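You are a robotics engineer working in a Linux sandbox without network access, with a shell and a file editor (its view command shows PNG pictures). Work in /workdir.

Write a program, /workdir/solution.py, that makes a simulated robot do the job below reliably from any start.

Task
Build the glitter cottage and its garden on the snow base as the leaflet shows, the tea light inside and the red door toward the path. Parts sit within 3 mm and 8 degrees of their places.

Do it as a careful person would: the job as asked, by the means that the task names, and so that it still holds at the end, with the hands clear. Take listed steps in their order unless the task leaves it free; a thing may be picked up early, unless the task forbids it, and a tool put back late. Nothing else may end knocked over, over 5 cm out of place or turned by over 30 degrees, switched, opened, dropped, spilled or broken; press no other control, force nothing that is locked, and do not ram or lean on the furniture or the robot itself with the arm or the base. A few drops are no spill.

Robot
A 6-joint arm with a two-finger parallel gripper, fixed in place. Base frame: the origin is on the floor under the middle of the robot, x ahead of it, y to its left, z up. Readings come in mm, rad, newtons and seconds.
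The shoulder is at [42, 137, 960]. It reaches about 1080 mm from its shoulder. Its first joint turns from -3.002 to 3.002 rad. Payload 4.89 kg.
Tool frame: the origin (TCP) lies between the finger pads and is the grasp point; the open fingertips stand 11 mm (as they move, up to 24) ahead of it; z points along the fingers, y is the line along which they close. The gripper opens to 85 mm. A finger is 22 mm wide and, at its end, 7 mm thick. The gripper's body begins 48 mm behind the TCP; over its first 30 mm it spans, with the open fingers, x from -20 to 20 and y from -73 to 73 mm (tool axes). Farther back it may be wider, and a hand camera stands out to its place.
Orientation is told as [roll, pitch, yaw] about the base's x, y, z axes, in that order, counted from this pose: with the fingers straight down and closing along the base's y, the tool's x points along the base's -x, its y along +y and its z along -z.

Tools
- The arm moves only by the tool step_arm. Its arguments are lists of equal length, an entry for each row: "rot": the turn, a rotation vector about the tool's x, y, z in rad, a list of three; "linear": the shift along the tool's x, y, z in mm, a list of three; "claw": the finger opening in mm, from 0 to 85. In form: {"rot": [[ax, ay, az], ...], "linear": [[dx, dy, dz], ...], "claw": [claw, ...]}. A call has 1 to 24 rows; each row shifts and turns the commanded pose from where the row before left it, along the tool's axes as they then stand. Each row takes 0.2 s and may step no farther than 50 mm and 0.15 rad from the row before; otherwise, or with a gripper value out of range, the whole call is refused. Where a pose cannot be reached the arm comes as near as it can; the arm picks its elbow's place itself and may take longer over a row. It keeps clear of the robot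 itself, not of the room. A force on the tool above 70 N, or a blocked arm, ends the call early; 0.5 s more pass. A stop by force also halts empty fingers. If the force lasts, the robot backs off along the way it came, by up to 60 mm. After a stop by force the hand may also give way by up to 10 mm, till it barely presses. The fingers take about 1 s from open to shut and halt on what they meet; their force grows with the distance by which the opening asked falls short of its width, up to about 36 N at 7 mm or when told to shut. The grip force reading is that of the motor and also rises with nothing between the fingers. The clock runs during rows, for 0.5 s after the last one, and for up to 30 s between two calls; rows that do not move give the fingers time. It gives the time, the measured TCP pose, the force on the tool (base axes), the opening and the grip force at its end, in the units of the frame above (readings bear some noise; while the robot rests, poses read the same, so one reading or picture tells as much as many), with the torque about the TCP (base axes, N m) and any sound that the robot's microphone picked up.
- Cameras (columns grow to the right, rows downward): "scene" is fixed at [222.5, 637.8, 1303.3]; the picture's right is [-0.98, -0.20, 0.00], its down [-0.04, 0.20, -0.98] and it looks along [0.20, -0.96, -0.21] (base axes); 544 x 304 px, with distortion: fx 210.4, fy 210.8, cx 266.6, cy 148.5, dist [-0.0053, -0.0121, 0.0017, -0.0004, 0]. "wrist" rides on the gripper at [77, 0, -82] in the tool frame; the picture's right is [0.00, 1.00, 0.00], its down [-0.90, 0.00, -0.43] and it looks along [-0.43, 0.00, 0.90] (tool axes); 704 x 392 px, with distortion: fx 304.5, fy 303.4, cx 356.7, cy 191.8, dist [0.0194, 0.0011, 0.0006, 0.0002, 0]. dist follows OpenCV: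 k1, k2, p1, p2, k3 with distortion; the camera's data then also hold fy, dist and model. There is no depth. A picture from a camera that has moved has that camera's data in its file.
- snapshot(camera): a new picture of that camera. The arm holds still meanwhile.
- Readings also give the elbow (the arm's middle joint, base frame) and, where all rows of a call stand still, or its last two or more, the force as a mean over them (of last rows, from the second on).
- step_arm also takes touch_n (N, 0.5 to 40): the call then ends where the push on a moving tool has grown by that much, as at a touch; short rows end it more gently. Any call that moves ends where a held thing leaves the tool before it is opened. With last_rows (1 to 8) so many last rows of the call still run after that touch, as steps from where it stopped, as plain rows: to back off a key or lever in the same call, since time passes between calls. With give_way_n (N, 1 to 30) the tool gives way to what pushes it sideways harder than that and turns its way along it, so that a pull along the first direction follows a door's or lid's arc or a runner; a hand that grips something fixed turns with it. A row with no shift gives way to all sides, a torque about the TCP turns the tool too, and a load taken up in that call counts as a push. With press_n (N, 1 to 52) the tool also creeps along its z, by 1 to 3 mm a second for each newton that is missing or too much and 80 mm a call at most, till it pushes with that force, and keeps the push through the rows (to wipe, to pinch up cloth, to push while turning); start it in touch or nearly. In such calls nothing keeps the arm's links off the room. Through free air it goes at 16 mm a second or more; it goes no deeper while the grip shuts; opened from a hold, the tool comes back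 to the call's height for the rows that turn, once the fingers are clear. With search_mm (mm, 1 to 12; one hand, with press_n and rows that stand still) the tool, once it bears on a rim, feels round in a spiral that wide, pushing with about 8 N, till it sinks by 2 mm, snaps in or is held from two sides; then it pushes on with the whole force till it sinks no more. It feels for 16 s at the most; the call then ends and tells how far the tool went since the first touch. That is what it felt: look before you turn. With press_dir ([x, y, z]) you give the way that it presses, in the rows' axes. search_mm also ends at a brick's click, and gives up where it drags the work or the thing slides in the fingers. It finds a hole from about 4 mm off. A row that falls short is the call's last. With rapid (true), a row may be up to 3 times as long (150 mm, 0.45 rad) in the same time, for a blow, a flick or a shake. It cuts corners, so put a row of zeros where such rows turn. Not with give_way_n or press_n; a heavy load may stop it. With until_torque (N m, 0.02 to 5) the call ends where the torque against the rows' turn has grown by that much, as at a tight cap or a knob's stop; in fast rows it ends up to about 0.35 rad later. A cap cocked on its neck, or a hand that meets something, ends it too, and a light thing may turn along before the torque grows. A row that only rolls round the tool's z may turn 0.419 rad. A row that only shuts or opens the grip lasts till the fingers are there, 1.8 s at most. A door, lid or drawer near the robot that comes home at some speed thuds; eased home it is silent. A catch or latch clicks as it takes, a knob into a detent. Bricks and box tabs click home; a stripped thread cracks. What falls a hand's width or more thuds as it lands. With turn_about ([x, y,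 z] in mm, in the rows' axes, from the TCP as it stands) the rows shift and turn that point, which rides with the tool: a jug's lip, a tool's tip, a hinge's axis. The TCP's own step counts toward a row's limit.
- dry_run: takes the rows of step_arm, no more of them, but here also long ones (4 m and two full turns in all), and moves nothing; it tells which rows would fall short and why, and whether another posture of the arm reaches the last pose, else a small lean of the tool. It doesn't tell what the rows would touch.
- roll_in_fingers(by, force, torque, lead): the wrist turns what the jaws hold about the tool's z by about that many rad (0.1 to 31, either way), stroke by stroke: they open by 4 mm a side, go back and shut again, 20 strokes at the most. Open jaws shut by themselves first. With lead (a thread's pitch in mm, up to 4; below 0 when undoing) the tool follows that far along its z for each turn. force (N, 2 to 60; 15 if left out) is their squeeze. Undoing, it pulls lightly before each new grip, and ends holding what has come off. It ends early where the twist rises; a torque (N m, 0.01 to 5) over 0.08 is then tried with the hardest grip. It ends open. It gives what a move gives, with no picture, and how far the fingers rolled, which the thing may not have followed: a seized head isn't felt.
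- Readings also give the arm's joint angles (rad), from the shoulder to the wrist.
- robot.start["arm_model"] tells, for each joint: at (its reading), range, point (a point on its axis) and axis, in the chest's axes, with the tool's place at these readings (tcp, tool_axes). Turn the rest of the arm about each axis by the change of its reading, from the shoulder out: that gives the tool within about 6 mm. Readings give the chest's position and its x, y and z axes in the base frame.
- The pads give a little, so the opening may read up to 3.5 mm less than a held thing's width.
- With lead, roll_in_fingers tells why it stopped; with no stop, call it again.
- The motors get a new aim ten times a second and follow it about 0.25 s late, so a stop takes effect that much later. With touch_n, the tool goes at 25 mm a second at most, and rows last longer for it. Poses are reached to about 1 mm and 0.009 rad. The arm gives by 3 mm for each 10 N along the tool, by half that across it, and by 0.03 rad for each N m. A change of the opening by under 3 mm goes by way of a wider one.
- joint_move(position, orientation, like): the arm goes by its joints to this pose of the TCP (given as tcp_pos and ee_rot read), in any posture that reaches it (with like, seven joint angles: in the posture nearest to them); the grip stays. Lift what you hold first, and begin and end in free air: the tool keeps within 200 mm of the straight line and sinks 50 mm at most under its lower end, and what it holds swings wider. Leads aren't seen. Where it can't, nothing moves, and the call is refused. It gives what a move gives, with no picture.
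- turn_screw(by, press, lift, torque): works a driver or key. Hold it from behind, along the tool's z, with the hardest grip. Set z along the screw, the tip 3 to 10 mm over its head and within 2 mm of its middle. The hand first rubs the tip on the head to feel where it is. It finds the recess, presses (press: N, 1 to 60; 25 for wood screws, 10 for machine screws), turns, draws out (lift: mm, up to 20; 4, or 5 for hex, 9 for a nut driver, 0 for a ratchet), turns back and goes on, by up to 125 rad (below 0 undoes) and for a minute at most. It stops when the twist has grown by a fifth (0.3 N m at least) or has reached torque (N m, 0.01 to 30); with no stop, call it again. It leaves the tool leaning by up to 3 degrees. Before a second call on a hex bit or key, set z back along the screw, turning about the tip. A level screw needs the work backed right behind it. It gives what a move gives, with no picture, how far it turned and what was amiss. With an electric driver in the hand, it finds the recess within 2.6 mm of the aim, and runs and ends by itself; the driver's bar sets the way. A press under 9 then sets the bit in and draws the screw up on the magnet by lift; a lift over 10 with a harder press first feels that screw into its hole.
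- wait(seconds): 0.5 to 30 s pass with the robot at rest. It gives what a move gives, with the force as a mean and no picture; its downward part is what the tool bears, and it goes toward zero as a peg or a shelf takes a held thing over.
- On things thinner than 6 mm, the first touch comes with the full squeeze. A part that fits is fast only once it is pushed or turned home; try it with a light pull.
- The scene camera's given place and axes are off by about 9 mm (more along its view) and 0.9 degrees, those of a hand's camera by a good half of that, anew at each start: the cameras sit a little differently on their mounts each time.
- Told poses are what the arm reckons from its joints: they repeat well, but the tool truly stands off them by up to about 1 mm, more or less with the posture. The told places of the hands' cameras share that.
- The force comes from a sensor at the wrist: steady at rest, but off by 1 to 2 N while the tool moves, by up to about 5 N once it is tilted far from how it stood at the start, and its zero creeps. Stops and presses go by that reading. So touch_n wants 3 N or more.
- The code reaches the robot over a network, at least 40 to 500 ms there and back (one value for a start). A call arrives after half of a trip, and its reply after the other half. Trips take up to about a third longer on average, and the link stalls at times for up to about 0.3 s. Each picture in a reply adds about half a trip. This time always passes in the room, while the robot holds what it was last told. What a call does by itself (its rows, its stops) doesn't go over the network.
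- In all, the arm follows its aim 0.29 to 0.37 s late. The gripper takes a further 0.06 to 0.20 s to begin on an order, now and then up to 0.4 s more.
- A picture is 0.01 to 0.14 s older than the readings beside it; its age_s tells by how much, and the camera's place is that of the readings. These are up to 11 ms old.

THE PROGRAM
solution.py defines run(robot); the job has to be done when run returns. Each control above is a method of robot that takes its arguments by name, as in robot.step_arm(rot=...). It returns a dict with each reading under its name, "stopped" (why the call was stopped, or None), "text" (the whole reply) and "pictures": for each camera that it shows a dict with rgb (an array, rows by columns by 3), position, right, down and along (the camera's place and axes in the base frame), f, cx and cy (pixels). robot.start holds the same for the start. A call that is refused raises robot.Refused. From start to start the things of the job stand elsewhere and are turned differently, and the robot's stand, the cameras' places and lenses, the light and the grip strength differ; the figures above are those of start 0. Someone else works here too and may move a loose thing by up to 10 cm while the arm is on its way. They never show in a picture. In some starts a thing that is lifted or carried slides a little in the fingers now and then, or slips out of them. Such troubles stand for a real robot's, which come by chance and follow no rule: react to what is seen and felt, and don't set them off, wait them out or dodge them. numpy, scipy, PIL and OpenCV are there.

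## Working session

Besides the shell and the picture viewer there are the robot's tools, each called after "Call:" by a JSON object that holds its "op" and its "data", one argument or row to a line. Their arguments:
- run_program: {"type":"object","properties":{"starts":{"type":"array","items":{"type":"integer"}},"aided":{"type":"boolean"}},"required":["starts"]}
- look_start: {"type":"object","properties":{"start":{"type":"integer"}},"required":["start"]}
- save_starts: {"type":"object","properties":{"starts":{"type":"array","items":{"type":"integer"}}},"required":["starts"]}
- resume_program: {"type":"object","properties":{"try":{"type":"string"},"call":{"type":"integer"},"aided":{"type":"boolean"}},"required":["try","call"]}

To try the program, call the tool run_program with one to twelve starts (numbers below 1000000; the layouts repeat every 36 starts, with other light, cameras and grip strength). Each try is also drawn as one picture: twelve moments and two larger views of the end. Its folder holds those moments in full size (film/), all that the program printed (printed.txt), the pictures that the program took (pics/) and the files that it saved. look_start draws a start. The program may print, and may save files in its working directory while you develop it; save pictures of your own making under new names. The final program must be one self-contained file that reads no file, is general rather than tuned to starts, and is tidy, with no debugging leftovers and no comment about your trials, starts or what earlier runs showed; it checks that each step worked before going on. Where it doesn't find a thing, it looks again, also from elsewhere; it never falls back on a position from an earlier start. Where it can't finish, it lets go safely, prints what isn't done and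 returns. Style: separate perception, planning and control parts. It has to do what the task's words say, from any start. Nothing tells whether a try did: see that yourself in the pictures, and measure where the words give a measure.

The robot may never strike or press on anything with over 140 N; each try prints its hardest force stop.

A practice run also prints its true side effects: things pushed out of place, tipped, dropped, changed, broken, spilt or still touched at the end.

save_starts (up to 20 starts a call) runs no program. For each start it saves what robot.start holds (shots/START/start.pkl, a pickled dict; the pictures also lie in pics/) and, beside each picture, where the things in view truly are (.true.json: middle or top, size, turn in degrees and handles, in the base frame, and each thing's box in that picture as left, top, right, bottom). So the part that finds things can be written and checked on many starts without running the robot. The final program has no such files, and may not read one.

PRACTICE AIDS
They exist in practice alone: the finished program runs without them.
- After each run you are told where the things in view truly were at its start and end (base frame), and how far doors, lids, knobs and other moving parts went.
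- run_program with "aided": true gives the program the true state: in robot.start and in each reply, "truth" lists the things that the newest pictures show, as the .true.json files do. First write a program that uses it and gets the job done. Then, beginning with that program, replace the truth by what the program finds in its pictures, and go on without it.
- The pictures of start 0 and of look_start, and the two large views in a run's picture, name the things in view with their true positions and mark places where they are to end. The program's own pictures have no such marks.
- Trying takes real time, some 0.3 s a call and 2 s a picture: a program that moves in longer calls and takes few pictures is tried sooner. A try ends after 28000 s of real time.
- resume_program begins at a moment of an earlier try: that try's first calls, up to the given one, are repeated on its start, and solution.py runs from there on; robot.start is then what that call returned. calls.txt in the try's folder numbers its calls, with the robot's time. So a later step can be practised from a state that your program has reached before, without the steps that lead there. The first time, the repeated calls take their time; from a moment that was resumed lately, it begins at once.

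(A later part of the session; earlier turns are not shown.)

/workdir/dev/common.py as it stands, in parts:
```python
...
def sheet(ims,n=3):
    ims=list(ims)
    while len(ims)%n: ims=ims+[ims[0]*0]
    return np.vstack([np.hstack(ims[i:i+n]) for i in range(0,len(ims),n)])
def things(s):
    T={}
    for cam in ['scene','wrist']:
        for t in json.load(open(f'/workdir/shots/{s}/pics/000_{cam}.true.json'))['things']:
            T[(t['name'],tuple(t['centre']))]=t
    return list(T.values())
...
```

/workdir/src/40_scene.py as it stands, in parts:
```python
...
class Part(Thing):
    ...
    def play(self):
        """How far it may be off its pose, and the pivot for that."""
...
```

Call:
{"op": "run_program", "data": {
  "starts": [3,6,8,16,24,12],
  "aided": true
}}

```text
start 3: the program ran to its end; ended at 2560 s after 1072 calls; force stops 0; side effects: none; picture: runs/017_start3/film.png
truly, at the start (base frame, mm): snow base middle [714.0, -151.0, 757.0], turned -88.0 degrees; door gable middle [728.0, 80.0, 805.0], turned -96.0 degrees; window gable middle [776.0, 76.0, 805.0], turned -96.0 degrees; side wall middle [644.0, 89.0, 784.0], turned -96.0 degrees; picket fence middle [555.0, 98.0, 773.0], turned -96.0 degrees; side wall middle [687.0, 84.0, 784.0], turned -96.0 degrees; picket fence middle [599.0, 93.0, 773.0], turned -96.0 degrees; snowy roof middle [666.0, -350.0, 785.0], turned -76.0 degrees; battery tea light middle [565.0, -302.0, 767.0], turned -44.0 degrees; green brush tree middle [794.0, -449.0, 783.0], turned -148.0 degrees; green brush tree middle [763.0, -298.0, 783.0], turned -90.0 degrees; cream brush tree middle [714.0, -471.0, 783.0], turned -83.0 degrees; toy snowman middle [554.0, -106.0, 777.0],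 turned -173.0 degrees; toy lantern post middle [539.0, -420.0, 782.0], turned -93.0 degrees; slotted drying rack middle [665.0, 87.0, 758.0], turned -96.0 degrees; cottage leaflet middle [909.0, -160.0, 883.0], turned -90.0 degrees
truly, at the end (base frame, mm): snow base middle [714.0, -151.0, 757.0], turned -88.0 degrees; door gable middle [730.0, 80.0, 805.0], turned -94.0 degrees; window gable middle [772.0, -150.0, 804.0], turned -88.0 degrees; side wall middle [743.0, -185.0, 793.0], turned 2.0 degrees; picket fence middle [648.0, -211.0, 772.0], turned 92.0 degrees; side wall middle [689.0, 84.0, 784.0], turned -94.0 degrees; picket fence middle [601.0, 90.0, 773.0], turned -94.0 degrees; snowy roof middle [924.0, 131.0, 785.0], turned -88.0 degrees; battery tea light middle [742.0, -150.0, 774.0], turned 168.0 degrees; green brush tree middle [794.0, -449.0, 783.0], turned -148.0 degrees; green brush tree middle [676.0, -366.0, 783.0], turned 41.0 degrees; cream brush tree middle [690.0, -76.0, 790.0], turned -11.0 degrees; toy snowman middle [696.0, -232.0, 784.0], turned -90.0 degrees; toy lantern post middle [596.0, -327.0, 782.0], turned 62.0 degrees; cottage leaflet middle [909.0, -160.0, 883.0], turned -90.0 degrees
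t is not in sight")
<run_path>.Trouble: the base, the rack or the leaflet is not in sight

cpu 614

start 6: the program ran to its end; ended at 3283 s after 1168 calls; force stops 0; side effects: none; picture: runs/017_start6/film.png
truly, at the start (base frame, mm): snow base middle [962.0, 77.0, 757.0], turned -89.0 degrees; door gable middle [968.0, 295.0, 805.0], turned -81.0 degrees; window gable middle [1016.0, 303.0, 805.0], turned -81.0 degrees; side wall middle [885.0, 281.0, 784.0], turned -81.0 degrees; picket fence middle [797.0, 266.0, 773.0], turned -81.0 degrees; side wall middle [928.0, 288.0, 784.0], turned -81.0 degrees; picket fence middle [841.0, 274.0, 773.0], turned -81.0 degrees; snowy roof middle [932.0, -124.0, 785.0], turned 55.0 degrees; battery tea light middle [801.0, -83.0, 767.0], turned 49.0 degrees; green brush tree middle [831.0, -14.0, 783.0], turned 36.0 degrees; green brush tree middle [834.0, -247.0, 783.0], turned 165.0 degrees; cream brush tree middle [910.0, -267.0, 783.0], turned 7.0 degrees; toy snowman middle [806.0, 116.0, 777.0], turned -36.0 degrees; toy lantern post middle [830.0, -201.0, 782.0], turned -115.0 degrees
truly, at the end (base frame, mm): snow base middle [924.0, 72.0, 757.0], turned -98.0 degrees; door gable middle [927.0, 261.0, 805.0], turned -96.0 degrees; window gable middle [974.0, 257.0, 805.0], turned -96.0 degrees; side wall middle [941.0, 0.0, 765.0], turned 172.0 degrees; picket fence middle [848.0, 24.0, 772.0], turned -98.0 degrees; side wall middle [886.0, 266.0, 784.0], turned -96.0 degrees; picket fence middle [799.0, 274.0, 773.0], turned -96.0 degrees; snowy roof middle [1037.0, -215.0, 785.0], turned 91.0 degrees; battery tea light middle [801.0, -83.0, 767.0], turned 49.0 degrees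; green brush tree middle [986.0, 149.0, 790.0], turned 56.0 degrees; green brush tree middle [872.0, -96.0, 783.0], turned 90.0 degrees; cream brush tree middle [913.0, 149.0, 790.0], turned 100.0 degrees; toy snowman middle [809.0, 149.0, 777.0], turned -17.0 degrees; toy lantern post middle [889.0, 107.0, 789.0], turned 7.0 degrees; cottage leaflet middle [1159.0, 90.0, 883.0], turned -90.0 degrees
Not done: the tea light is not in its place (something on the table has moved).
Not done: the window gable is not in its place (something on the table has moved).
Not done: the door gable is not in its place (something on the table has moved).
Not done: the side wall is not in its place (something on the table has moved).
Not done: the roof is not in its place (something on the table has moved).
Not done: the green tree is not in its place (something on the table has moved).
Not done: the snowman is not in its place (something on the table has moved).
Not done: the fence is not in its place (the arm finds no way to bring the fence to its place).
cpu 871

start 8: the program ran to its end; ended at 2337 s after 1090 calls; force stops 0; side effects: cottage front on the floor; picture: runs/017_start8/film.png
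truly, at the start (base frame, mm): snow base middle [892.0, 62.0, 757.0], turned -172.0 degrees; door gable middle [962.0, 285.0, 805.0], turned -98.0 degrees; window gable middle [1009.0, 278.0, 805.0], turned -98.0 degrees; side wall middle [878.0, 297.0, 784.0], turned -98.0 degrees; picket fence middle [790.0, 309.0, 773.0], turned -98.0 degrees; side wall middle [921.0, 290.0, 784.0], turned -98.0 degrees; picket fence middle [833.0, 303.0, 773.0], turned -98.0 degrees; snowy roof middle [1014.0, -272.0, 785.0], turned -13.0 degrees; battery tea light middle [883.0, -269.0, 767.0], turned 141.0 degrees; green brush tree middle [840.0, -141.0, 783.0], turned -22.0 degrees; green brush tree middle [870.0, -88.0, 783.0], turned 106.0 degrees; cream brush tree middle [810.0, -206.0, 783.0], turned -40.0 degrees; toy snowman middle [893.0, -150.0, 777.0], turned 124.0 degrees; toy lantern post middle [945.0, -173.0, 782.0], turned -95.0 degrees
truly, at the end (base frame, mm): snow base middle [873.0, 69.0, 757.0], turned -176.0 degrees; door gable middle [474.0, 51.0, 2.0], turned -118.0 degrees; window gable middle [1005.0, 263.0, 805.0], turned -106.0 degrees; side wall middle [878.0, 300.0, 784.0], turned 74.0 degrees; picket fence middle [926.0, 141.0, 772.0], turned 5.0 degrees; side wall middle [920.0, 288.0, 784.0], turned -106.0 degrees; picket fence middle [834.0, 301.0, 784.0], turned -99.0 degrees; snowy roof middle [875.0, 41.0, 799.0], turned 4.0 degrees; green brush tree middle [840.0, -141.0, 783.0], turned -22.0 degrees; green brush tree middle [793.0, 12.0, 790.0], turned 44.0 degrees; cream brush tree middle [823.0, 205.0, 783.0], turned -171.0 degrees; toy snowman middle [792.0, 83.0, 784.0], turned -175.0 degrees; toy lantern post middle [900.0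, 111.0, 789.0], turned -172.0 degrees; cottage leaflet middle [1159.0, 40.0, 883.0], turned -90.0 degrees
Not done: the window gable is not in its place (something on the table has moved).
Not done: the door gable is not in its place (there is no place to put the door gable down).
Not done: the side wall is not in its place (there is no place to put the door gable down).
Not done: the side wall is not in its place (something on the table has moved).
Not done: the green tree is not in its place (something on the table has moved).
Not done: the cream tree is not in its place (something on the table has moved).
Not done: the fence is not in its place (the fence is not where it was).
cpu 528

start 16: the program ran to its end; ended at 2508 s after 1053 calls; force stops 0; side effects: cottage roof on the floor; cottage lamp on the floor; cottage fence0 is still touched; picture: runs/017_start16/film.png
truly, at the start (base frame, mm): snow base middle [950.0, 26.0, 757.0], turned -82.0 degrees; door gable middle [982.0, 238.0, 805.0], turned -88.0 degrees; window gable middle [1029.0, 240.0, 805.0], turned -88.0 degrees; side wall middle [897.0, 234.0, 784.0], turned -88.0 degrees; picket fence middle [808.0, 231.0, 773.0], turned -88.0 degrees; side wall middle [941.0, 236.0, 784.0], turned -88.0 degrees; picket fence middle [852.0, 232.0, 773.0], turned -88.0 degrees; snowy roof middle [1036.0, -307.0, 785.0], turned 155.0 degrees; battery tea light middle [864.0, -282.0, 767.0], turned -89.0 degrees; green brush tree middle [800.0, -321.0, 783.0], turned -22.0 degrees; green brush tree middle [790.0, -29.0, 783.0], turned 34.0 degrees; cream brush tree middle [835.0, -128.0, 783.0], turned -34.0 degrees; toy snowman middle [930.0, -156.0, 777.0], turned 122.0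 degrees; toy lantern post middle [869.0, -183.0, 782.0], turned -113.0 degrees
truly, at the end (base frame, mm): snow base middle [915.0, 55.0, 757.0], turned -75.0 degrees; door gable middle [957.0, 245.0, 805.0], turned -103.0 degrees; window gable middle [801.0, 195.0, 762.0], turned -141.0 degrees; side wall middle [956.0, 13.0, 765.0], turned 173.0 degrees; picket fence middle [909.0, -204.0, 1033.0], turned -17.0 degrees; side wall middle [917.0, 252.0, 784.0], turned -103.0 degrees; picket fence middle [835.0, 95.0, 772.0], turned -76.0 degrees; snowy roof middle [727.0, -268.0, 27.0], turned 128.0 degrees; battery tea light middle [942.0, 63.0, 774.0], turned 21.0 degrees; green brush tree middle [773.0, -363.0, 763.0], turned -33.0 degrees; green brush tree middle [806.0, -10.0, 783.0], turned -41.0 degrees; cream brush tree middle [811.0, -75.0, 763.0], turned 29.0 degrees; toy snowman middle [1016.0, -151.0, 763.0], turned 90.0 degrees; cottage leaflet middle [1159.0, -10.0, 883.0], turned -90.0 degrees
Not done: the window gable is not in its place (something on the table has moved).
Not done: the door gable is not in its place (the door gable slipped out of the fingers).
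Not done: the side wall is not in its place (something on the table has moved).
Not done: the roof is not in its place (the arm fell short).
Not done: the green tree is not in its place (the roof does not sit in the hand as it should).
Not done: the green tree is not in its place (something on the table has moved).
Not done: the cream tree is not in its place (the cream tree is not in sight).
Not done: the lantern is not in its place (something on the table has moved).
Not done: the snowman is not in its place (the snowman is not in sight).
Not done: the fence is not in its place (something on the table has moved).
cpu 700

start 24: the program ran to its end; ended at 2693 s after 966 calls; force stops 0; side effects: cottage front is still touched; picture: runs/017_start24/film.png
truly, at the start (base frame, mm): snow base middle [892.0, 112.0, 757.0], turned 115.0 degrees; door gable middle [981.0, 329.0, 805.0], turned -91.0 degrees; side wall middle [897.0, 330.0, 784.0], turned -91.0 degrees; picket fence middle [808.0, 331.0, 773.0], turned -91.0 degrees; side wall middle [941.0, 330.0, 784.0], turned -91.0 degrees; picket fence middle [852.0, 331.0, 773.0], turned -91.0 degrees; snowy roof middle [1011.0, -213.0, 785.0], turned 33.0 degrees; battery tea light middle [931.0, -87.0, 767.0], turned -130.0 degrees; green brush tree middle [833.0, -204.0, 783.0], turned 86.0 degrees; green brush tree middle [799.0, -265.0, 783.0], turned -149.0 degrees; cream brush tree middle [881.0, -220.0, 783.0], turned -56.0 degrees; toy snowman middle [794.0, -66.0, 777.0], turned -57.0 degrees; toy lantern post middle [813.0, -139.0, 782.0], turned -78.0 degrees
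truly, at the end (base frame, mm): snow base middle [873.0, 120.0, 757.0], turned 114.0 degrees; door gable middle [893.0, -65.0, 1041.0], turned 154.0 degrees; window gable middle [1026.0, 292.0, 800.0], turned 25.0 degrees; side wall middle [907.0, 345.0, 784.0], turned -115.0 degrees; picket fence middle [825.0, 382.0, 773.0], turned -115.0 degrees; side wall middle [945.0, 327.0, 784.0], turned -115.0 degrees; picket fence middle [865.0, 364.0, 773.0], turned -115.0 degrees; snowy roof middle [1011.0, -213.0, 785.0], turned 33.0 degrees; battery tea light middle [848.0, 108.0, 774.0], turned 88.0 degrees; green brush tree middle [833.0, -204.0, 783.0], turned 86.0 degrees; green brush tree middle [799.0, -265.0, 783.0], turned -149.0 degrees; cream brush tree middle [881.0, -220.0, 783.0], turned -56.0 degrees; toy snowman middle [794.0, -66.0, 777.0], turned -57.0 degrees; toy lantern post middle [813.0, -139.0, 782.0], turned -78.0 degrees; cottage leaflet middle [1159.0, 90.0, 883.0], turned -90.0 degrees
solution.py:2271: RuntimeWarning: invalid value encountered in arccos
  note("  plan", transfer.part.name, transfer.cost, np.degrees(np.arccos(-transfer.grip.pose[2, 2])), transfer.grip.width,  #DBG
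Not done: the window gable is not in its place (the rack is not where it was).
Not done: the door gable is not in its place (the arm fell short).
Not done: the side wall is not in its place (there is no place to put the door gable down).
Not done: the side wall is not in its place (there is no place to put the door gable down).
Not done: the roof is not in its place (there is no place to put the door gable down).
Not done: the green tree is not in its place (there is no place to put the door gable down).
Not done: the green tree is not in its place (there is no place to put the door gable down).
Not done: the cream tree is not in its place (there is no place to put the door gable down).
Not done: the lantern is not in its place (there is no place to put the door gable down).
Not done: the snowman is not in its place (there is no place to put the door gable down).
Not done: the fence is not in its place (there is no place to put the door gable down).
Not done: the fence is not in its place (there is no place to put the door gable down).
cpu 744

start 12: the program ran to its end; ended at 2595 s after 1067 calls; force stops 0; side effects: none; picture: runs/017_start12/film.png
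truly, at the start (base frame, mm): snow base middle [862.0, 112.0, 757.0], turned -6.0 degrees; door gable middle [938.0, 301.0, 805.0], turned -91.0 degrees; window gable middle [986.0, 301.0, 805.0], turned -91.0 degrees; side wall middle [853.0, 303.0, 784.0], turned -91.0 degrees; picket fence middle [764.0, 304.0, 773.0], turned -91.0 degrees; side wall middle [897.0, 302.0, 784.0], turned -91.0 degrees; picket fence middle [808.0, 303.0, 773.0], turned -91.0 degrees; snowy roof middle [1012.0, -189.0, 785.0], turned -157.0 degrees; battery tea light middle [838.0, -90.0, 767.0], turned 147.0 degrees; green brush tree middle [941.0, -62.0, 783.0], turned -17.0 degrees; green brush tree middle [801.0, -200.0, 783.0], turned -154.0 degrees; cream brush tree middle [868.0, -30.0, 783.0], turned -60.0 degrees; toy snowman middle [854.0, -186.0, 777.0], turned 165.0 degrees; toy lantern post middle [761.0, -154.0, 782.0], turned -106.0 degrees
truly, at the end (base frame, mm): snow base middle [862.0, 112.0, 757.0], turned -6.0 degrees; door gable middle [862.0, 108.0, 804.0], turned -6.0 degrees; window gable middle [955.0, 314.0, 805.0], turned -90.0 degrees; side wall middle [900.0, 136.0, 793.0], turned 84.0 degrees; picket fence middle [798.0, 51.0, 772.0], turned -6.0 degrees; side wall middle [867.0, 315.0, 784.0], turned -90.0 degrees; picket fence middle [913.0, 39.0, 772.0], turned 175.0 degrees; snowy roof middle [985.0, -217.0, 785.0], turned -95.0 degrees; battery tea light middle [865.0, 140.0, 774.0], turned -118.0 degrees; green brush tree middle [783.0, 171.0, 790.0], turned 76.0 degrees; green brush tree middle [759.0, -13.0, 783.0], turned 124.0 degrees; cream brush tree middle [881.0, -53.0, 783.0], turned -77.0 degrees; toy snowman middle [940.0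, 84.0, 784.0], turned -5.0 degrees; toy lantern post middle [782.0, -116.0, 782.0], turned -8.0 degrees; cottage leaflet middle [1110.0, 106.0, 883.0], turned -90.0 degrees
Not done: the window gable is not in its place (something on the table has moved).
Not done: the side wall is not in its place (something on the table has moved).
Not done: the roof is not in its place (something on the table has moved).
Not done: the green tree is not in its place (something on the table has moved).
Not done: the cream tree is not in its place (something on the table has moved).
Not done: the lantern is not in its place (something on the table has moved).
cpu 475
```

```bash
cd /workdir; python dev/brief.py 017_start3 | cut -c1-2500; sed -n 1,140p runs/017_start3/notes.txt | cut -c1-150
```

```text
##### 017_start3
 cal 0.98 |18 TL odd@39:43795 TROUBLE@39(something on the table has moved) |62 WG odd@73:64054 TROUBLE@73(something on the table has moved) |94 DG odd@97:32675 TROUBLE@97(something on the table has moved) TROUBLE@105(the base, the rack or the leaflet is not in sight) odd@125:72245 TROUBLE@125(something on the table has moved) <stage gable> JAM@141 refit?@150:0.40 TROUBLE@151(the rack is not where it was) <stage gable> odd@162:41228 TROUBLE@162(something on the table has moved) <stage gable> JAM@183 JAM@197 JAM@201 JAM@216 refit?@225:0.38 TROUBLE@226(the rack is not where it was) |226 SW <stage gable> p1 odd@238:5035 TROUBLE@238(something on the table has moved) <stage gable> JAM@257 JAM@267 JAM@273 JAM@283 JAM@305 JAM@313 JAM@319 odd@334:6479 TROUBLE@334(something on the table has moved) odd@355:3256 TROUBLE@355(something on the table has moved) <stage wall> odd@378:7279 TROUBLE@378(something on the table has moved) odd@399:3235 TROUBLE@399(something on the table has moved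) <stage wall> odd@420:7165 TROUBLE@420(something on the table has moved) |420 SW odd@441:30172 TROUBLE@441(something on the table has moved) |466 ro odd@482:861 TROUBLE@482(something on the table has moved) TROUBLE@490(the base, the rack or the leaflet is not in sight) <stage roof> odd@507:2514 TROUBLE@507(something on the table has moved) odd@528:1173 TROUBLE@528(something on the table has moved) <stage roof> odd@546:41485 TROUBLE@546(something on the table has moved) odd@566:32330 TROUBLE@566(something on the table has moved) |566 GT <stage roof> odd@595:37812 TROUBLE@595(something on the table has moved) TROUBLE@604(the base, the rack or the leaflet is not in sight) <stage tree> odd@622:463 TROUBLE@622(something on the table has moved) odd@645:37632 TROUBLE@645(something on the table has moved) TROUBLE@654(the base, the rack or the leaflet is not in sight) <stage tree> odd@672:271 TROUBLE@672(something on the table has moved) |672 GT TROUBLE@681(the base, the rack or the leaflet is not in sight) odd@702:48080 TROUBLE@702(something on the table has moved) <stage tree> odd@733:47917 TROUBLE@733(something on the table has moved) <stage tree> odd@751:33656 TROUBLE@751(something on the table has moved) odd@775:47854 TROUBLE@775(something on the table has moved) <stage tree> odd@793:27103 TROUBLE@793(something on the table has moved) |793 CT p10 odd@813:1056 TROUBLE@813(something on the table has moved) p10 |833 la odd@844:32802 TROUBLE@844(something on the table has moved) TROUBLE@852(the 
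[6] base [np.float64(1.0), np.float64(0.48)] [ 718.59 -150.17  771.11]
[6] leaflet [ 818.84 -159.41  757.4 ] (np.float64(0.6974763804300552), np.float64(53156.153225427675))
[18] calibrated 0.98 [ 78.7    1.25 -76.88] [ 713.53 -150.92  763.79]
[18] == tea light 39.10
[27] base [np.float64(0.69), np.float64(0.36)] [ 711.26 -150.84  763.25]
[27] leaflet [ 810.15 -158.36  751.45] (np.float64(0.6785542368797416), np.float64(106819.5526067556))
[27] rack [653.82  88.71] 0.54 0.57
[27] rack [621.17  91.78] 0.52 3.54
[27] rack [662.12  87.62] 0.54 3.94
[27]   loose roof [ 665.44 -350.47] 0.70 0.68 17610.91
[27]   loose roof [ 673.4 -336.7] 0.13 0.48 17582.79
[27]   loose roof [ 655.98 -345.94] 0.13 0.48 17876.73
[27]   loose roof [ 682.75 -345.98] 0.32 0.42 17318.88
[27]   loose tea light [ 566.88 -303.12] 0.59 0.59 1497.81
[27]   loose tea light [ 827.37 -549.29] 0.10 0.24 1239.35
[27]   loose tea light [ 912.09 -548.24] 0.13 0.24 1057.01
[27]   loose tea light [ 869.97 -548.44] 0.10 0.22 1147.74
[27]   loose snowman [ 551.36 -106.84] 0.56 0.35 1133.48
[27]   loose snowman [ 918.32 -544.84] 0.04 -0.23 1057.62
[27]   loose snowman [ 693.9  -553.47] 0.04 -0.20 1175.99
[27]   loose snowman [ 870.46 -543.64] 0.03 -0.26 1156.38
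[27]   loose cream tree [ 717.73 -470.94] 0.54 0.56 1264.63
[27]   loose cream tree [ 710.87 -459.53] 0.34 0.14 1265.94
[27]   loose cream tree [ 923.69 -545.96] 0.09 0.21 952.38
[27]   loose cream tree [ 828.08 -551.65] 0.12 0.30 1094.59
[27]   loose green tree [ 795.59 -447.96] 0.52 0.47 1243.65
[27]   loose green tree [ 762.24 -297.62] 0.62 0.44 1321.99
[27]   loose green tree [ 787.15 -439.14] 0.31 0.06 1253.73
[27]   loose green tree [ 925.22 -545.56] 0.03 -0.30 943.70
[27]   loose green tree [ 795.59 -447.96] 0.52 0.47 1243.65
[27]   loose green tree [ 787.15 -439.14] 0.31 0.06 1253.73
[27]   loose green tree [ 925.22 -545.56] 0.03 -0.30 943.70
[27]   loose green tree [ 828.59 -552.32] 0.05 -0.26 1093.04
[27]   loose lantern [ 542.23 -420.65] 0.56 0.25 475.65
[27]   loose lantern [ 926.65 -544.05] 0.05 -0.30 463.94
[27]   loose lantern [ 817.53 -545.86] 0.04 -0.30 601.16
[27]   loose lantern [ 835.1  -541.75] 0.02 -0.36 592.73
[27]   plan tea light 0.82 0.00 36 seat
[29]   refit tea light (-1.74 0.57 -0.52 | -0 0 -0) 0.98 79.63
[29]   odd 0.00
[30]    settled 0 [ 0.49 -0.34]
[32]   refit tea light (-0.11 -0.05 0.61 | -1 -1 0) 0.96 192.14
[33]   gripped 36.00 28.40 [-0.08 -0.35  0.  ] (-0.99 0.25 1.16 | 3 2 -5)
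[34]   held [ 0.88 -0.28 -1.15  1.15 -4.37 -0.57] 0.95 0.93 slid 0.95 0.34
[36]   held [ 0.91 -0.23 -1.14  4.65 -7.91  0.15] 0.91 0.94 slid 0.92 0.20
[39]   refit snow base (0.16 1.88 0.54 | 1 -1 1) 0.99 469.52
[39]   held [ 0.83 -0.32 -1.2  -0.58  8.27 -0.34] 0.96 0.88 slid 0.97 0.44
[39]   odd 43795.30
[39] TROUBLE something on the table has moved
[48] base [np.float64(0.81), np.float64(0.37)] [ 712.   -150.92  762.63]
[48] leaflet [ 811.62 -157.52  749.55] (np.float64(0.6585250523338845), np.float64(101339.55716715218))
[48] rack [661.22  87.78] 0.56 3.85
[48] rack [652.58  87.67] 0.43 0.00
[48] rack [668.63  85.83] 0.42 1.18
[48]   loose roof [ 666.06 -350.86] 0.73 0.65 16588.96
[48]   loose roof [ 667.74 -337.  ] 0.14 0.46 16761.30
[48]   loose roof [ 655.97 -344.53] 0.12 0.44 16860.77
[48]   loose roof [ 683.66 -346.2 ] 0.31 0.36 16584.77
[48]   loose snowman [ 553.16 -107.32] 0.53 0.27 579.70
[48]   loose snowman [ 915.98 -543.93] 0.06 -0.31 344.00
[48]   loose snowman [ 712.08 -551.28] 0.04 -0.21 1017.09
[48]   loose snowman [ 537.8  -551.68] 0.04 -0.25 989.66
[48]   loose cream tree [ 714.98 -472.06] 0.51 0.60 1092.90
[48]   loose cream tree [ 710.62 -457.51] 0.31 0.08 1144.13
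[48]   loose cream tree [ 923.21 -546.78] 0.17 0.16 275.36
[48]   loose cream tree [ 585.44 -553.8 ] 0.15 0.31 898.39
[48]   loose green tree [ 797.94 -446.18] 0.67 0.46 843.49
[48]   loose green tree [ 762.93 -297.93] 0.63 0.42 1140.90
[48]   loose green tree [ 785.87 -431.88] 0.34 -0.14 843.84
[48]   loose green tree [ 919.29 -543.16] 0.05 -0.37 298.34
[48]   loose green tree [ 762.93 -297.93] 0.63 0.42 1140.90
[48]   loose green tree [ 919.29 -543.16] 0.05 -0.37 298.34
[48]   loose green tree [ 582.72 -547.7 ] 0.02 -0.32 902.68
[48]   loose green tree [ 541.36 -553.95] 0.04 -0.27 884.60
[48]   loose lantern [ 540.14 -422.19] 0.79 0.33 497.51
[48]   plan tea light 0.69 0.26 36 seat
[51]   refit snow base (0.03 1.40 1.18 | -4 -4 1) 0.98 449.60
[51]   held [ 0.78 -0.33 -1.22 -1.79 10.36  0.46] 0.97 0.89 slid 0.98 0.47
[53]   refit snow base (-0.25 0.19 -0.08 | -0 -0 -0) 0.96 372.85
[53]   held [ 0.73 -0.3  -1.07  0.08  4.51  0.28] 0.87 0.87 slid 0.91 0.33
[55]    settled 2 [-0.03  0.09]
[56]   refit snow base (0.03 -0.10 -0.01 | -0 -0 -1) 0.96 368.85
[56]   held [ 0.71 -0.33 -1.04 -1.84  4.94 -0.02] 0.89 0.88 slid 0.95 0.42
[56]    settled 0 [0.07 0.15]
[58]   entry [0. 0.] 4.72 [-0.37  0.08  0.29]
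[59]   down -0.18 [-0.94  0.54  4.48]
[62]   refit snow base (-0.16 -0.03 0.02 | -1 1 -1) 0.98 525.15
[62]   refit tea light (-0.41 -0.24 0.20 | -4 0 -0) 0.94 58.90
[62] == window gable 157.70
[62]   plan window gable 0.87 0.00 3 seat
[64]   refit rack (2.28 2.74 1.62 | -3 -2 3) 0.80 428.93
[64]   refit window gable (0.36 -0.69 0.36 | 4 -2 8) 0.71 104.51
[64]   odd 0.00
[65]    settled 0 [-0.3   0.09]
[67]   refit window gable (0.11 0.13 -0.02 | 1 -3 -2) 0.72 249.04
[68]   gripped 2.80 29.90 [0.36 0.01 0.51] (-0.05 0.53 0.33 | -3 6 7)
[69]   held [ 0.01 -0.53 -0.3   4.03 -0.99 -4.21] 0.98 0.11 slid 1.00 3.36
[71]   refit rack (-0.13 -0.16 0.55 | 1 -1 3) 0.81 292.93
[71]   held [ 0.   -0.53 -0.31  5.   -8.79 -6.98] 0.98 0.97 slid 0.98 0.89
[73]   refit snow base (1.02 -0.33 -0.00 | 1 -1 1) 1.00 448.74
[73]   held [ -0.02  -0.42  -0.34   3.89  -7.58 -10.89] 0.97 0.96 slid 0.98 1.00
[73]   odd 64053.76
[73] TROUBLE something on the table has moved
[82] base [np.float64(0.74), np.float64(0.35)] [ 711.58 -150.93  762.94]
[82] leaflet [ 810.65 -158.81  751.27] (np.float64(0.6809285754546064), np.float64(88785.40976354906))
[82] rack [661.42  86.95] 0.64 3.51
[82] rack [651.08  87.71] 0.54 0.46
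[82] rack [655.45  87.55] 0.51 1.97
[82]   loose roof [ 668.   -350.38] 0.70 0.65 13421.25
[82]   loose roof [ 667.71 -337.99] 0.14 0.48 13484.60
[82]   loose roof [ 656.76 -344.72] 0.12 0.42 13884.88
[82]   loose roof [ 683.4  -346.28] 0.32 0.40 13000.07
[82]   loose snowman [ 551.8  -106.07] 0.58 0.34 975.03
[82]   loose snowman [ 718.97 -551.01] 0.05 -0.21 1083.47
[82]   loose snowman [ 645.42 -550.57] 0.04 -0.24 1017.05
[82]   loose snowman [ 699.99 -550.63] 0.06 -0.22 1070.15
[82]   loose cream tree [ 716.75 -470.8 ] 0.56 0.57 1126.60
[82]   loose cream tree [ 709.4 -462.5] 0.34 0.30 1140.04
[82]   loose cream tree [ 713.19 -549.82] 0.11 0.30 968.08
[82]   loose cream tree [ 680.81 -551.21] 0.13 0.28 916.45
[82]   loose green tree [ 797.61 -447.26] 0.67 0.48 1034.45
[82]   loose green tree [ 764.  -296.8] 0.72 0.45 1180.85
[82]   loose green tree [ 785.78 -437.36] 0.32 0.06 1042.17
[82]   loose green tree [ 711.87 -550.78] 0.04 -0.28 962.10
[82]   loose green tree [ 797.61 -447.26] 0.67 0.48 1034.45
[82]   loose green tree [ 785.78 -437.36] 0.32 0.06 1042.17
[82]   loose green tree [ 711.87 -550.78] 0.04 -0.28 962.10
[82]   loose green tree [ 680.34 -548.15] 0.03 -0.31 930.49
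[82]   loose lantern [ 542.79 -420.65] 0.71 0.18 624.92
[82]   loose lantern [ 649.12 -547.96] 0.03 -0.30 505.27
[82]   loose lantern [ 706.47 -545.74] 0.03 -0.32 532.73
[82]   loose lantern [ 812.7 -544.5] 0.02 -0.32 392.91
[82]   plan window gable 0.34 0.49 3 seat
[84]   refit snow base (0.32 1.74 0.60 | 1 2 1) 0.99 486.44
[84]   held [  0.04  -0.37  -0.41   2.64  -7.66 -11.84] 0.93 0.91 slid 0.92 0.97
[86]   refit snow base (0.20 0.11 0.02 | 1 -1 -1) 1.00 450.00
[86]   held [ -0.03  -0.34  -0.22   1.46   8.08 -13.82] 0.93 0.93 slid 0.91 2.87
[87]    settled 1 [-0.03  0.22]
[88]   refit snow base (-0.20 -0.06 0.02 | 0 2 0) 0.99 453.75
[88]   held [ -0.03  -0.35  -0.23   1.51   7.46 -13.88] 0.94 0.91 slid 0.93 2.78
```

```bash
cd /workdir/dev; cat > t20.py <<'EOF'
import sys; from replay import *
from common import sheet
run=sys.argv[1]; stop=int(sys.argv[2]); ims=[]
def hook(g):
    ch=g['Scene'].changed
    def new(s,view):
        r=ch(s,view)
        if r:
            im=np.clip((view.light*view.gain*.17)**(1/2.2)*255,0,255).astype('u1')[:,:,::-1].copy()
            m=g['silhouette'](view,s.things()).astype('u1'); c,_=cv2.findContours(m,cv2.RETR_LIST,cv2.CHAIN_APPROX_NONE); cv2.drawContours(im,c,-1,(0,0,255),1)
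            ims.append(im); b=g['likeness'](cv2.blur(view.tones,(3,3)),'table'); ims.append(np.dstack([(b*255).astype('u1')]*3))
        return r
    g['Scene'].changed=new
play(run,stop,echo=False,hook=hook)
cv2.imwrite('/workdir/view/a.png',sheet(ims,2))
EOF
time python t20.py 017_start3 100
```

```text
diverged at 83 snapshot step_arm
real	0m41.437s
user	0m56.098s
sys	0m0.535s
```

View /workdir/view/a.png

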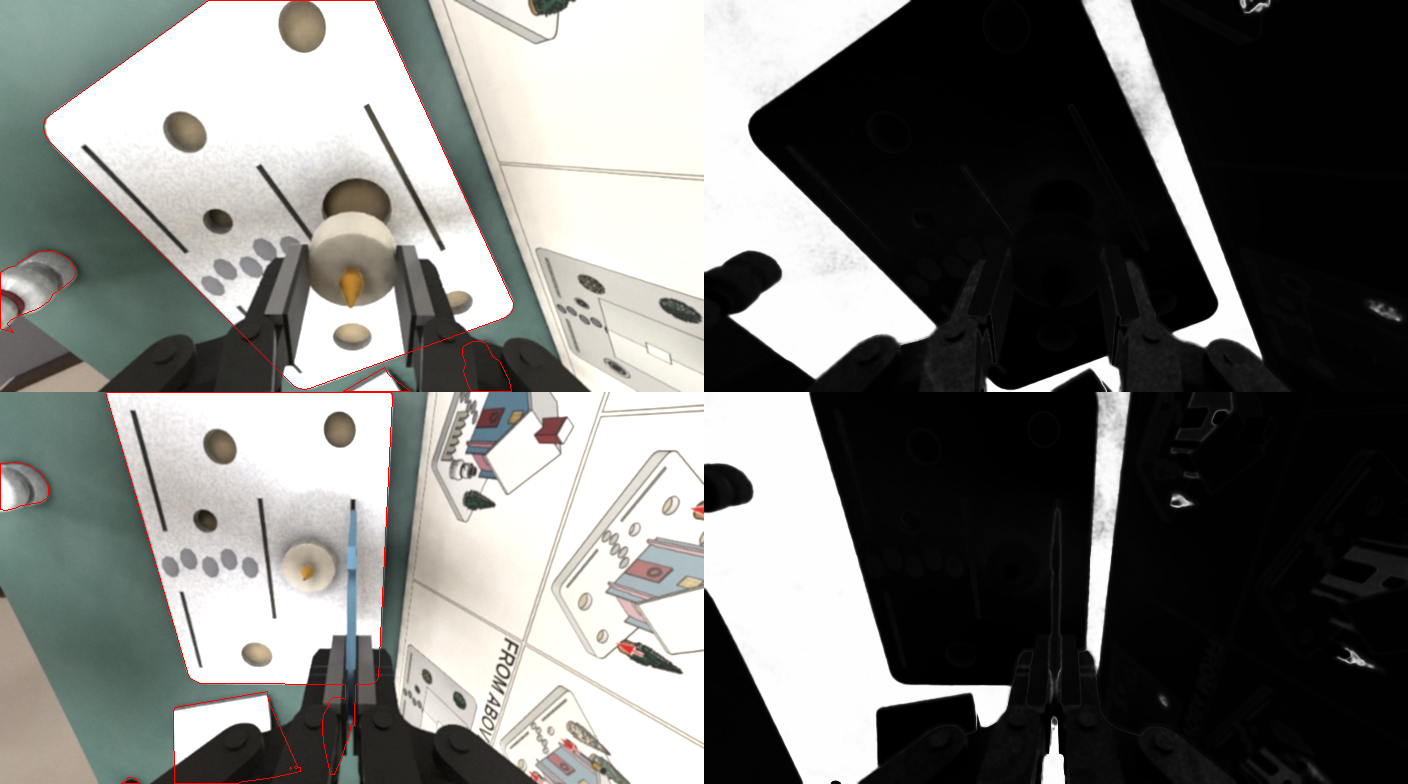

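```bash
cd /workdir; python dev/brief.py 017 | sed -E 's/odd@[0-9]+:[0-9]{4,} TROUBLE@[0-9]+\(something on the table has moved\)/X/g; s/\(something on the table has moved\)/M/g; s/the base, the rack or the leaflet is not in sight/BIG/g; s/TROUBLE/T/g; s/T@[0-9]+\(there is no place to put the door gable down\)/NP/g' | cut -c1-1500
```

```text
##### 017_start3
 cal 0.98 |18 TL X |62 WG X |94 DG X T@105(BIG) X <stage gable> JAM@141 refit?@150:0.40 T@151(the rack is not where it was) <stage gable> X <stage gable> JAM@183 JAM@197 JAM@201 JAM@216 refit?@225:0.38 T@226(the rack is not where it was) |226 SW <stage gable> p1 X <stage gable> JAM@257 JAM@267 JAM@273 JAM@283 JAM@305 JAM@313 JAM@319 X X <stage wall> X X <stage wall> X |420 SW X |466 ro odd@482:861 T@482M T@490(BIG) <stage roof> X X <stage roof> X X |566 GT <stage roof> X T@604(BIG) <stage tree> odd@622:463 T@622M X T@654(BIG) <stage tree> odd@672:271 T@672M |672 GT T@681(BIG) X <stage tree> X <stage tree> X X <stage tree> X |793 CT p10 X p10 |833 la X T@852(BIG) <stage lantern> X T@879(BIG) X <stage lantern> odd@918:228 T@918M |918 sn X |961 fe p10 X p10 refit?@975:0.44 T@975(the rack is not where it was) T@984(BIG) p10 fl3.25/-3.13 !!@998 stopped in row 4: the held thing left the tool; the comma..now the measured one None T@1000(stopped in row 4: the held thing left the tool; the commanded pose is ) p10 X T@1021(BIG) |1021 fe X |1063 en t2542.60 TRACE@1072
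##### 017_start6
 cal 0.98 |20 TL <stage tree> odd@41:453 T@41M <stage tree> <stage tree> odd@59:229 T@59M <stage tree> odd@79:417 T@79M <stage tree> <stage tree> odd@108:452 T@108M <stage tree> <stage tree> odd@128:876 T@128M <stage tree> odd@149:200 T@149M |149 WG <stage tree> <stage tree> odd@177:671 T@177M <stage tree> <stage tree> odd@194:179 T@194M <stage tree> odd@214:185 T@214M <stage tree> <stage tree> odd@241:638 T@241M <stage tree> <stage tree> odd@260:603 T@260M <stage tree> odd@281:409 T@281M |281 DG <stage tree> <stage tree> X <stage tree> odd@320:399 T@320M <stage tree> <stage snowman> odd@339:880 T@339M <stage tree> odd@361:108 <slide snow base (-0.39 -44.00 0.15 | 0 -0 -244)> <slide rack (-9.25 -59.28 0.42 | -0 0 -140)> odd@378:576 T@378M <slide rack (10.47 -43.76 0.04 | -0 0 -279)> fl3.26/-2.48 p10 X p10 X |420 SW <stage gable> p10 p10 X p10 odd@467:479 T@467M <stage wall> p10 p10 odd@488:969 T@488M p10 odd@508:695 T@508M <stage wall> p10 p10 X p10 odd@553:679 T@553M |553 SW p10 refit?@575:0.01 T@575(the side wall is not where it was) |583 ro p10 X p10 odd@604:236 T@604M <stage roof> p10 refit?@619:0.13 T@619(the roof is not where it was) p40 X p40 X <stage roof> p40 p40 X |666 GT p10 X p9 |716 GT p30 refit?@722:0.48 X p30 JAM@747 JAM@751 T@779(the arm fell short) <stage tree> p29 X X <stage tree> X X |856 CT <stage tree> p30 odd@874:70 X p30 |905 la p20 X p19 |941 sn X odd@976:505 T@976M <stage snowman> odd@1005:333 T@1005M <stage snowman> odd@1024:504 T@1024M X <stage snow
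##### 017_start8
 cal 0.98 |17 TL <slide snow base (21.47 -12.81 0.08 | 0 0 0)> X <slide snow base (21.48 -12.79 0.06 | -0 0 0)> <stage light> p20 odd@48:91 X <stage light> p21 X <stage light> X |142 WG <slide rack (0.00 0.00 0.00 | -0 0 -140)> fl3.26/-2.08 p40 X p40 X <stage gable> p39 p40 X p40 SLID@226 X <stage gable> p39 p40 X p40 X |276 DG <stage gable> p39 p20 X p20 odd@320:187 T@320M <stage gable> p20 SLID@330 T@330(the door gable has slid too far in the fingers) NP NP NP |354 SW NP NP NP NP NP NP |402 SW !!@405 stopped in row 9: the held thing left the tool; the comma..now the measured one None T@405(the door gable slipped out of the fingers) X SLID@432 SLID@434 X <stage wall> X X <stage wall> odd@508:634 T@508M |508 ro p30 odd@528:862 T@528M p30 SLID@544 refit?@552:0.14 T@552(the roof is not where it was) |560 GT X X <stage tree> X SLID@622 X <stage tree> p1 X X |658 GT |679 CT <stage tree> p10 X <stage tree> p10 X X <stage tree> X X <stage tree> SLID@780 X |788 la p10 X p10 SLID@819 |834 sn p30 odd@853:264 T@853M p30 |876 fe X SLID@901 JAM@919 JAM@940 JAM@959 JAM@968 JAM@978 JAM@985 |1004 fe odd@1007:936 T@1007M !!@1027 stopped in row 16: the held thing left the tool; the comm..now the measured one None T@1027(the fence slipped out of the fingers) refit?@1038:0.33 T@1038(the fence is not where it was) refit?@1050:0.36 T@1050(the fence is not where it was) X refit?@1079:0.37 T@1081(the fence is not where it was) |1081 en t2321.90
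##### 017_start12
 cal 0.98 |19 TL X odd@53:101 |68 WG <slide rack (-10.80 -27.99 0.12 | -0 -0 -0)> X <slide rack (-10.74 -28.01 0.00 | -0 0 0)> fl3.26/-2.73 p40 X p40 X <stage gable> p40 p40 X p40 X <stage gable> p39 p40 X |190 DG p10 |234 SW X X <stage wall> X X <stage wall> X X |351 SW |370 ro p30 X p30 X <stage roof> p30 refit?@410:0.20 T@410(the roof is not where it was) p40 X p40 X <stage roof> p40 p30 X |461 GT X |506 GT p20 X p20 X <stage tree> p19 odd@547:151 T@547M odd@570:562 T@570M <stage tree> X <stage tree> odd@625:507 T@625M |625 CT <stage tree> X X <stage tree> odd@684:635 T@684M X <stage tree> X X |746 la <stage tree> p10 X p10 X <stage lantern> p10 X <stage lantern> X X <stage lantern> p1 X |884 sn <stage lantern> p20 X p20 |944 fe odd@946:383 T@946M SLID@962 odd@967:108 |977 fe X p10 fl3.16/-4.12 odd@1003:568 T@1003M <stage fence> p10 p10 odd@1024:262 T@1024M |1059 en t2579.10
##### 017_start16
 cal 0.98 |18 TL <slide snow base (-12.58 -21.61 -0.09 | -0 0 122)> X <slide snow base (-12.56 -21.61 0.01 | -0 -0 122)> <slide snow base (-3.14 -14.67 -0.05 | -0 -0 0)> odd@49:272 T@49M <slide snow base (-8.52 -12.35 -0.01 | -0 0 0)> refit?@66:0.19 T@66(the snow base is not where it was) <slide snow base (-8.87 -12.10 -0.05 | -0 0 0)> odd@76:108 p10 odd@87:804 T@87M p10 odd@113:129 |123 WG <slide rack (-21.97 -20.43 0.02 | 0 0 -279)> X <slide rack (-21.98 -20.41 -0.03 | -0 -0 -279)> fl3.26/-3.01 p40 X p40 SLID@167 T@173(the arm fell short) <stage gable> p42 X <stage gable> p42 T@201(the arm fell short) <stage gable> p42 X |213 DG <stage gable> p42 T@229(the arm fell short) <stage gable> p42 X <stage gable> p42 T@255(the arm fell short) <stage gable> p42 SLID@267 X !!@268 stopped in row 16: the held thing left the tool; the comm..now the measured one None T@268(the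 window gable slipped out of the fingers) p20 !!@286 stopped in row 7: the held thing left the tool; the comma..now the measured one None T@286(the door gable slipped out of the fingers) |286 SW X X <stage wall> SLID@329 JAM@340 SLID@342 X X <stage wall> X X |415 SW refit?@454:0.27 T@454(the side wall is not where it was) |462 ro p40 X p40 fl2.65/-2.44 T@483(the roof does not sit in the hand as it should) <stage roof> p40 T@494(the roof does not sit in the hand as it should) <stage roof> p40 T@505(the roof does not sit in the hand as it should) <stage roof> p40 T@517(the roof does not sit in the hand as it should) <
##### 017_start24
 cal 0.98 |17 TL <slide snow base (18.41 16.91 0.09 | -0 -0 0)> X odd@61:357 T@61M <stage light> X <stage light> X odd@133:120 |150 WG <slide rack (0.00 0.00 0.00 | -0 0 -436)> odd@152:511 T@152M <slide rack (-0.00 -0.00 -0.00 | -0 0 -436)> fl3.26/-2.73 p40 X p40 SLID@195 X <stage gable> p46 p40 X p40 SLID@245 X <stage gable> p38 JAM@267 JAM@279 JAM@288 JAM@297 JAM@308 JAM@318 JAM@332 refit?@339:0.31 T@340(the rack is not where it was) |340 DG <stage gable> p38 X <stage gable> p38 T@368(the arm fell short) <stage gable> p37 X <stage gable> p37 SLID@396 p30 X p30 SLID@428 X <stage gable> p26 T@440(the arm fell short) |440 SW <stage gable> p25 X <stage gable> p25 T@464(the arm fell short) <stage gable> p25 X <stage gable> p25 T@487(the arm fell short) NP NP |503 SW <stage gable> p25 X NP NP NP NP NP |554 ro <stage gable> p25 refit?@581:0.44 T@582(the rack is not where it was) NP NP NP NP NP |622 GT NP NP NP NP NP NP |670 GT NP NP NP NP NP NP |718 CT NP NP NP NP NP NP |766 la NP NP NP NP NP NP |814 sn NP NP NP NP NP NP |862 fe NP NP NP NP NP NP |910 fe NP NP NP NP NP NP |958 en t2666.00
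```

```bash
cd /workdir; python dev/events.py 017 | cut -c1-900; grep -n -B8 -A3 SLID runs/017_start16/notes.txt | head -40 | cut -c1-170
```

```text
017_start3 ['moved@466 side wall 42', 'moved@505 snowy roof 30', 'moved@544 snowy roof 31', 'moved@619 green brush tree 30', 'moved@669 green brush tree 30', 'moved@749 green brush tree 20', 'moved@868 toy lantern post 31']
017_start6 ['slide@79 green brush tree [ 1.7 -0.1  0.9]', 'slide@81 green brush tree [-1.7 -0.2 -0.6]', 'slide@108 green brush tree [1.9 0.4 0.3]', 'moved@366 green brush tree 28', 'moved@375 snow base 38', 'moved@399 door gable 54', 'moved@399 window gable 63', 'moved@399 side wall 44', 'moved@399 picket fence 45', 'moved@399 slotted drying rack 45', 'slide@432 door gable [-0.7  1.5 -0.7]', 'slide@478 side wall [-1.4  1.4  0.3]', 'slide@508 side wall [ 1.1 -1.4 -0.8]', 'slide@553 side wall [ 1.2 -1.6 -1. ]', 'moved@575 side wall 77', 'moved@619 snowy roof 52', 'slide@689 green brush tree [-1.8  0.4  0.7]', 'moved@794 green brush tree 30', 'slide@828 green brush tree [0.7 1.6 0.6]', 'slide@884 cream brush tree [-1.6  0.7  0.5]', 'slide@886 cream brush tree [ 1.5 -0.5 -0.5]', 'slide@920 toy lantern post [ 1.4 -0.9 -0.4]', 'moved@1021 toy snowman 20', 'slide@1049 toy snowman [-1.2 -1.3 -0.
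017_start8 ['moved@46 snow base 20', 'moved@73 battery tea light 28', 'moved@154 picket fence 16', 'slide@242 window gable [ 0.2  0.1 -2.8]', 'slide@324 door gable [ 1.2 -0.5 -4.2]', 'slide@404 door gable [ 1.1  0.3 -5.3]', 'moved@407 door gable 932', 'moved@552 snowy roof 51', 'moved@601 green brush tree 30', 'slide@624 green brush tree [ 0.   0.  -2.2]', 'moved@707 cream brush tree 31', 'slide@780 cream brush tree [-0.3  0.4 -3.3]', 'slide@817 toy lantern post [ 1.2 -1.5  1.1]', 'slide@893 picket fence [-0.3 -0.7 -1.5]']
017_start12 ['moved@92 door gable 34', 'moved@92 window gable 34', 'moved@92 side wall 32', 'moved@92 picket fence 31', 'moved@92 side wall 18', 'moved@92 picket fence 19', 'moved@92 slotted drying rack 32', 'slide@351 side wall [-0.6 -1.6 -0.8]', 'moved@370 side wall 42', 'moved@410 snowy roof 39', 'moved@544 green brush tree 30', 'moved@682 cream brush tree 27', 'slide@749 cream brush tree [ 1.4 -0.5 -0.8]', 'moved@800 toy lantern post 30', 'moved@827 toy lantern post 29', 'slide@886 toy lantern post [ 1.5  1.  -0.7]']
017_start16 ['moved@47 snow base 21', 'moved@146 door gable 25', 'moved@146 window gable 29', 'moved@146 side wall 36', 'moved@146 picket fence 55', 'moved@146 side wall 28', 'moved@146 picket fence 44', 'moved@146 slotted drying rack 32', 'slide@167 window gable [-12.3   0.5 -16.6]', 'slide@176 window gable [-1.  -1.6  1.3]', 'slide@188 window gable [ 2.   0.4 -3.3]', 'slide@204 window gable [ 1.7  0.  -0.8]', 'slide@232 window gable [-2.8 -0.  -2. ]', 'slide@253 window gable [ 1.4 -0.3 -5.3]', 'slide@258 window gable [-2.5  1.6  4.7]', 'moved@270 window gable 207', 'slide@320 side wall [ 0.  -0.3 -3.5]', 'slide@329 side wall [-0.1  1.6 -5.3]', 'moved@454 side wall 56', 'slide@483 snowy roof [-14.   -0.1 -16.8]', 'slide@494 snowy roof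 [ 2.6  0.1 -2. ]', 'slide@510 snowy roof [ 1.5 -0.7 -0.7]', 'moved@529 side wall 23', 'slide@529 snowy roof [-1.8  0.3  1.7]', 'slide@581 snowy roof [ 2. 
017_start24 ['moved@37 snow base 21', 'moved@78 battery tea light 31', 'moved@176 door gable 26', 'moved@176 picket fence 49', 'moved@176 picket fence 29', 'moved@179 window gable 48']
183-[159]   refit rack (0.20 1.27 0.32 | 0 -0 1) 0.90 100.49
184-[159]   refit window gable (0.96 -2.70 0.26 | -14 2 41) 0.71 137.43
185-[161]    settled 1 [0.05 0.3 ]
186-[163]   refit window gable (-0.14 0.27 0.04 | 4 2 -0) 0.63 327.76
187-[164]   gripped 2.90 21.10 [ 1.19 -0.86  0.24] (-0.03 0.23 0.18 | -2 3 -4)
188-[165]   held [-0.06  0.01 -0.18  0.92 -9.59 -0.1 ] 0.80 0.78 slid 0.81 13.47
189-[167]   refit rack (0.25 0.20 -0.12 | 3 1 3) 0.85 146.08
190-[167]   held [ 0.41 -0.8  -0.25 -7.41  1.54  6.51] 0.79 0.68 slid 0.88 7.15
191:[167]   SLID [  2.66  -0.44   1.66 -16.6   36.28   0.34]
192-[171]   refit snow base (0.29 0.76 -0.36 | 0 -1 -1) 1.00 309.95
193-[171]   held [  2.49  -0.37   1.79 -13.84  31.5   -2.86] 0.85 0.91 slid 0.86 3.58
194-[171]   odd 0.00
--
345-[264]   loose cream tree [ 740.  -284.5] 0.20 0.45 635.98
346-[264]   loose cream tree [ 741.2  -316.47] 0.13 0.40 935.25
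347-[264]   loose green tree [ 799.69 -320.46] 0.85 0.56 975.44
348-[264]   loose green tree [788.51 -29.08] 0.87 0.53 734.21
349-[264]   loose lantern [ 868.64 -182.12] 0.93 0.34 722.89
350-[264]   plan window gable 0.57 41.85 3 [1001.6   231.57  756.61]
351-[267]   refit rack (0.79 0.95 0.78 | -1 1 2) 0.85 110.00
352-[267]   held [  1.82   0.04   1.87 -14.09  25.33  -2.66] 0.77 0.38 slid 0.84 10.25
353:[267]   SLID [  0.76  -0.21  11.03 -10.45  81.52   3.14]
354-[267]   odd 12972.95
355-[267] TROUBLE something on the table has moved
356-[268]    !! stopped in row 16: the held thing left the tool; the commanded pose is now the measured one None
--
445-[326]   loose snowman [ 995.57 -392.99] 0.03 -0.33 1169.02
446-[326]   loose cream tree [ 834.74 -127.51] 0.81 0.66 940.07
447-[326]   loose green tree [ 799.8  -320.76] 0.80 0.57 1045.79
448-[326]   loose green tree [788.54 -28.63] 0.87 0.50 976.88
449-[326]   loose lantern [ 868.75 -182.12] 0.93 0.31 530.09
450-[326]   plan side wall 0.43 0.40 3 [872.53 261.94 757.77]
451-[329]   refit rack (0.17 1.05 -0.21 | 8 2 -5) 0.74 354.18
452-[329]   held [ 0.51 -0.39  0.13 -5.    0.12  0.75] 0.80 0.30 slid 0.89 3.41
453:[329]   SLID [  3.26  -0.31   0.41  -3.51 -19.46   0.17]
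454-[331]   refit rack (0.40 0.24 0.07 | -1 0 -0) 0.74 342.25
455-[331]   held [  3.21  -0.41   0.35  -1.88 -20.55   1.15] 0.88 0.87 slid 0.99 5.87
456-[333]    settled 2 [-0.14 -0.08]
457-[334]   refit rack (-0.46 -0.26 -0.07 | 0 -0 1) 0.74 352.77
458-[334]   held [  3.21  -0.16   0.41  -5.36 -17.75  -4.65] 0.94 0.83 slid 0.91 0.58
```

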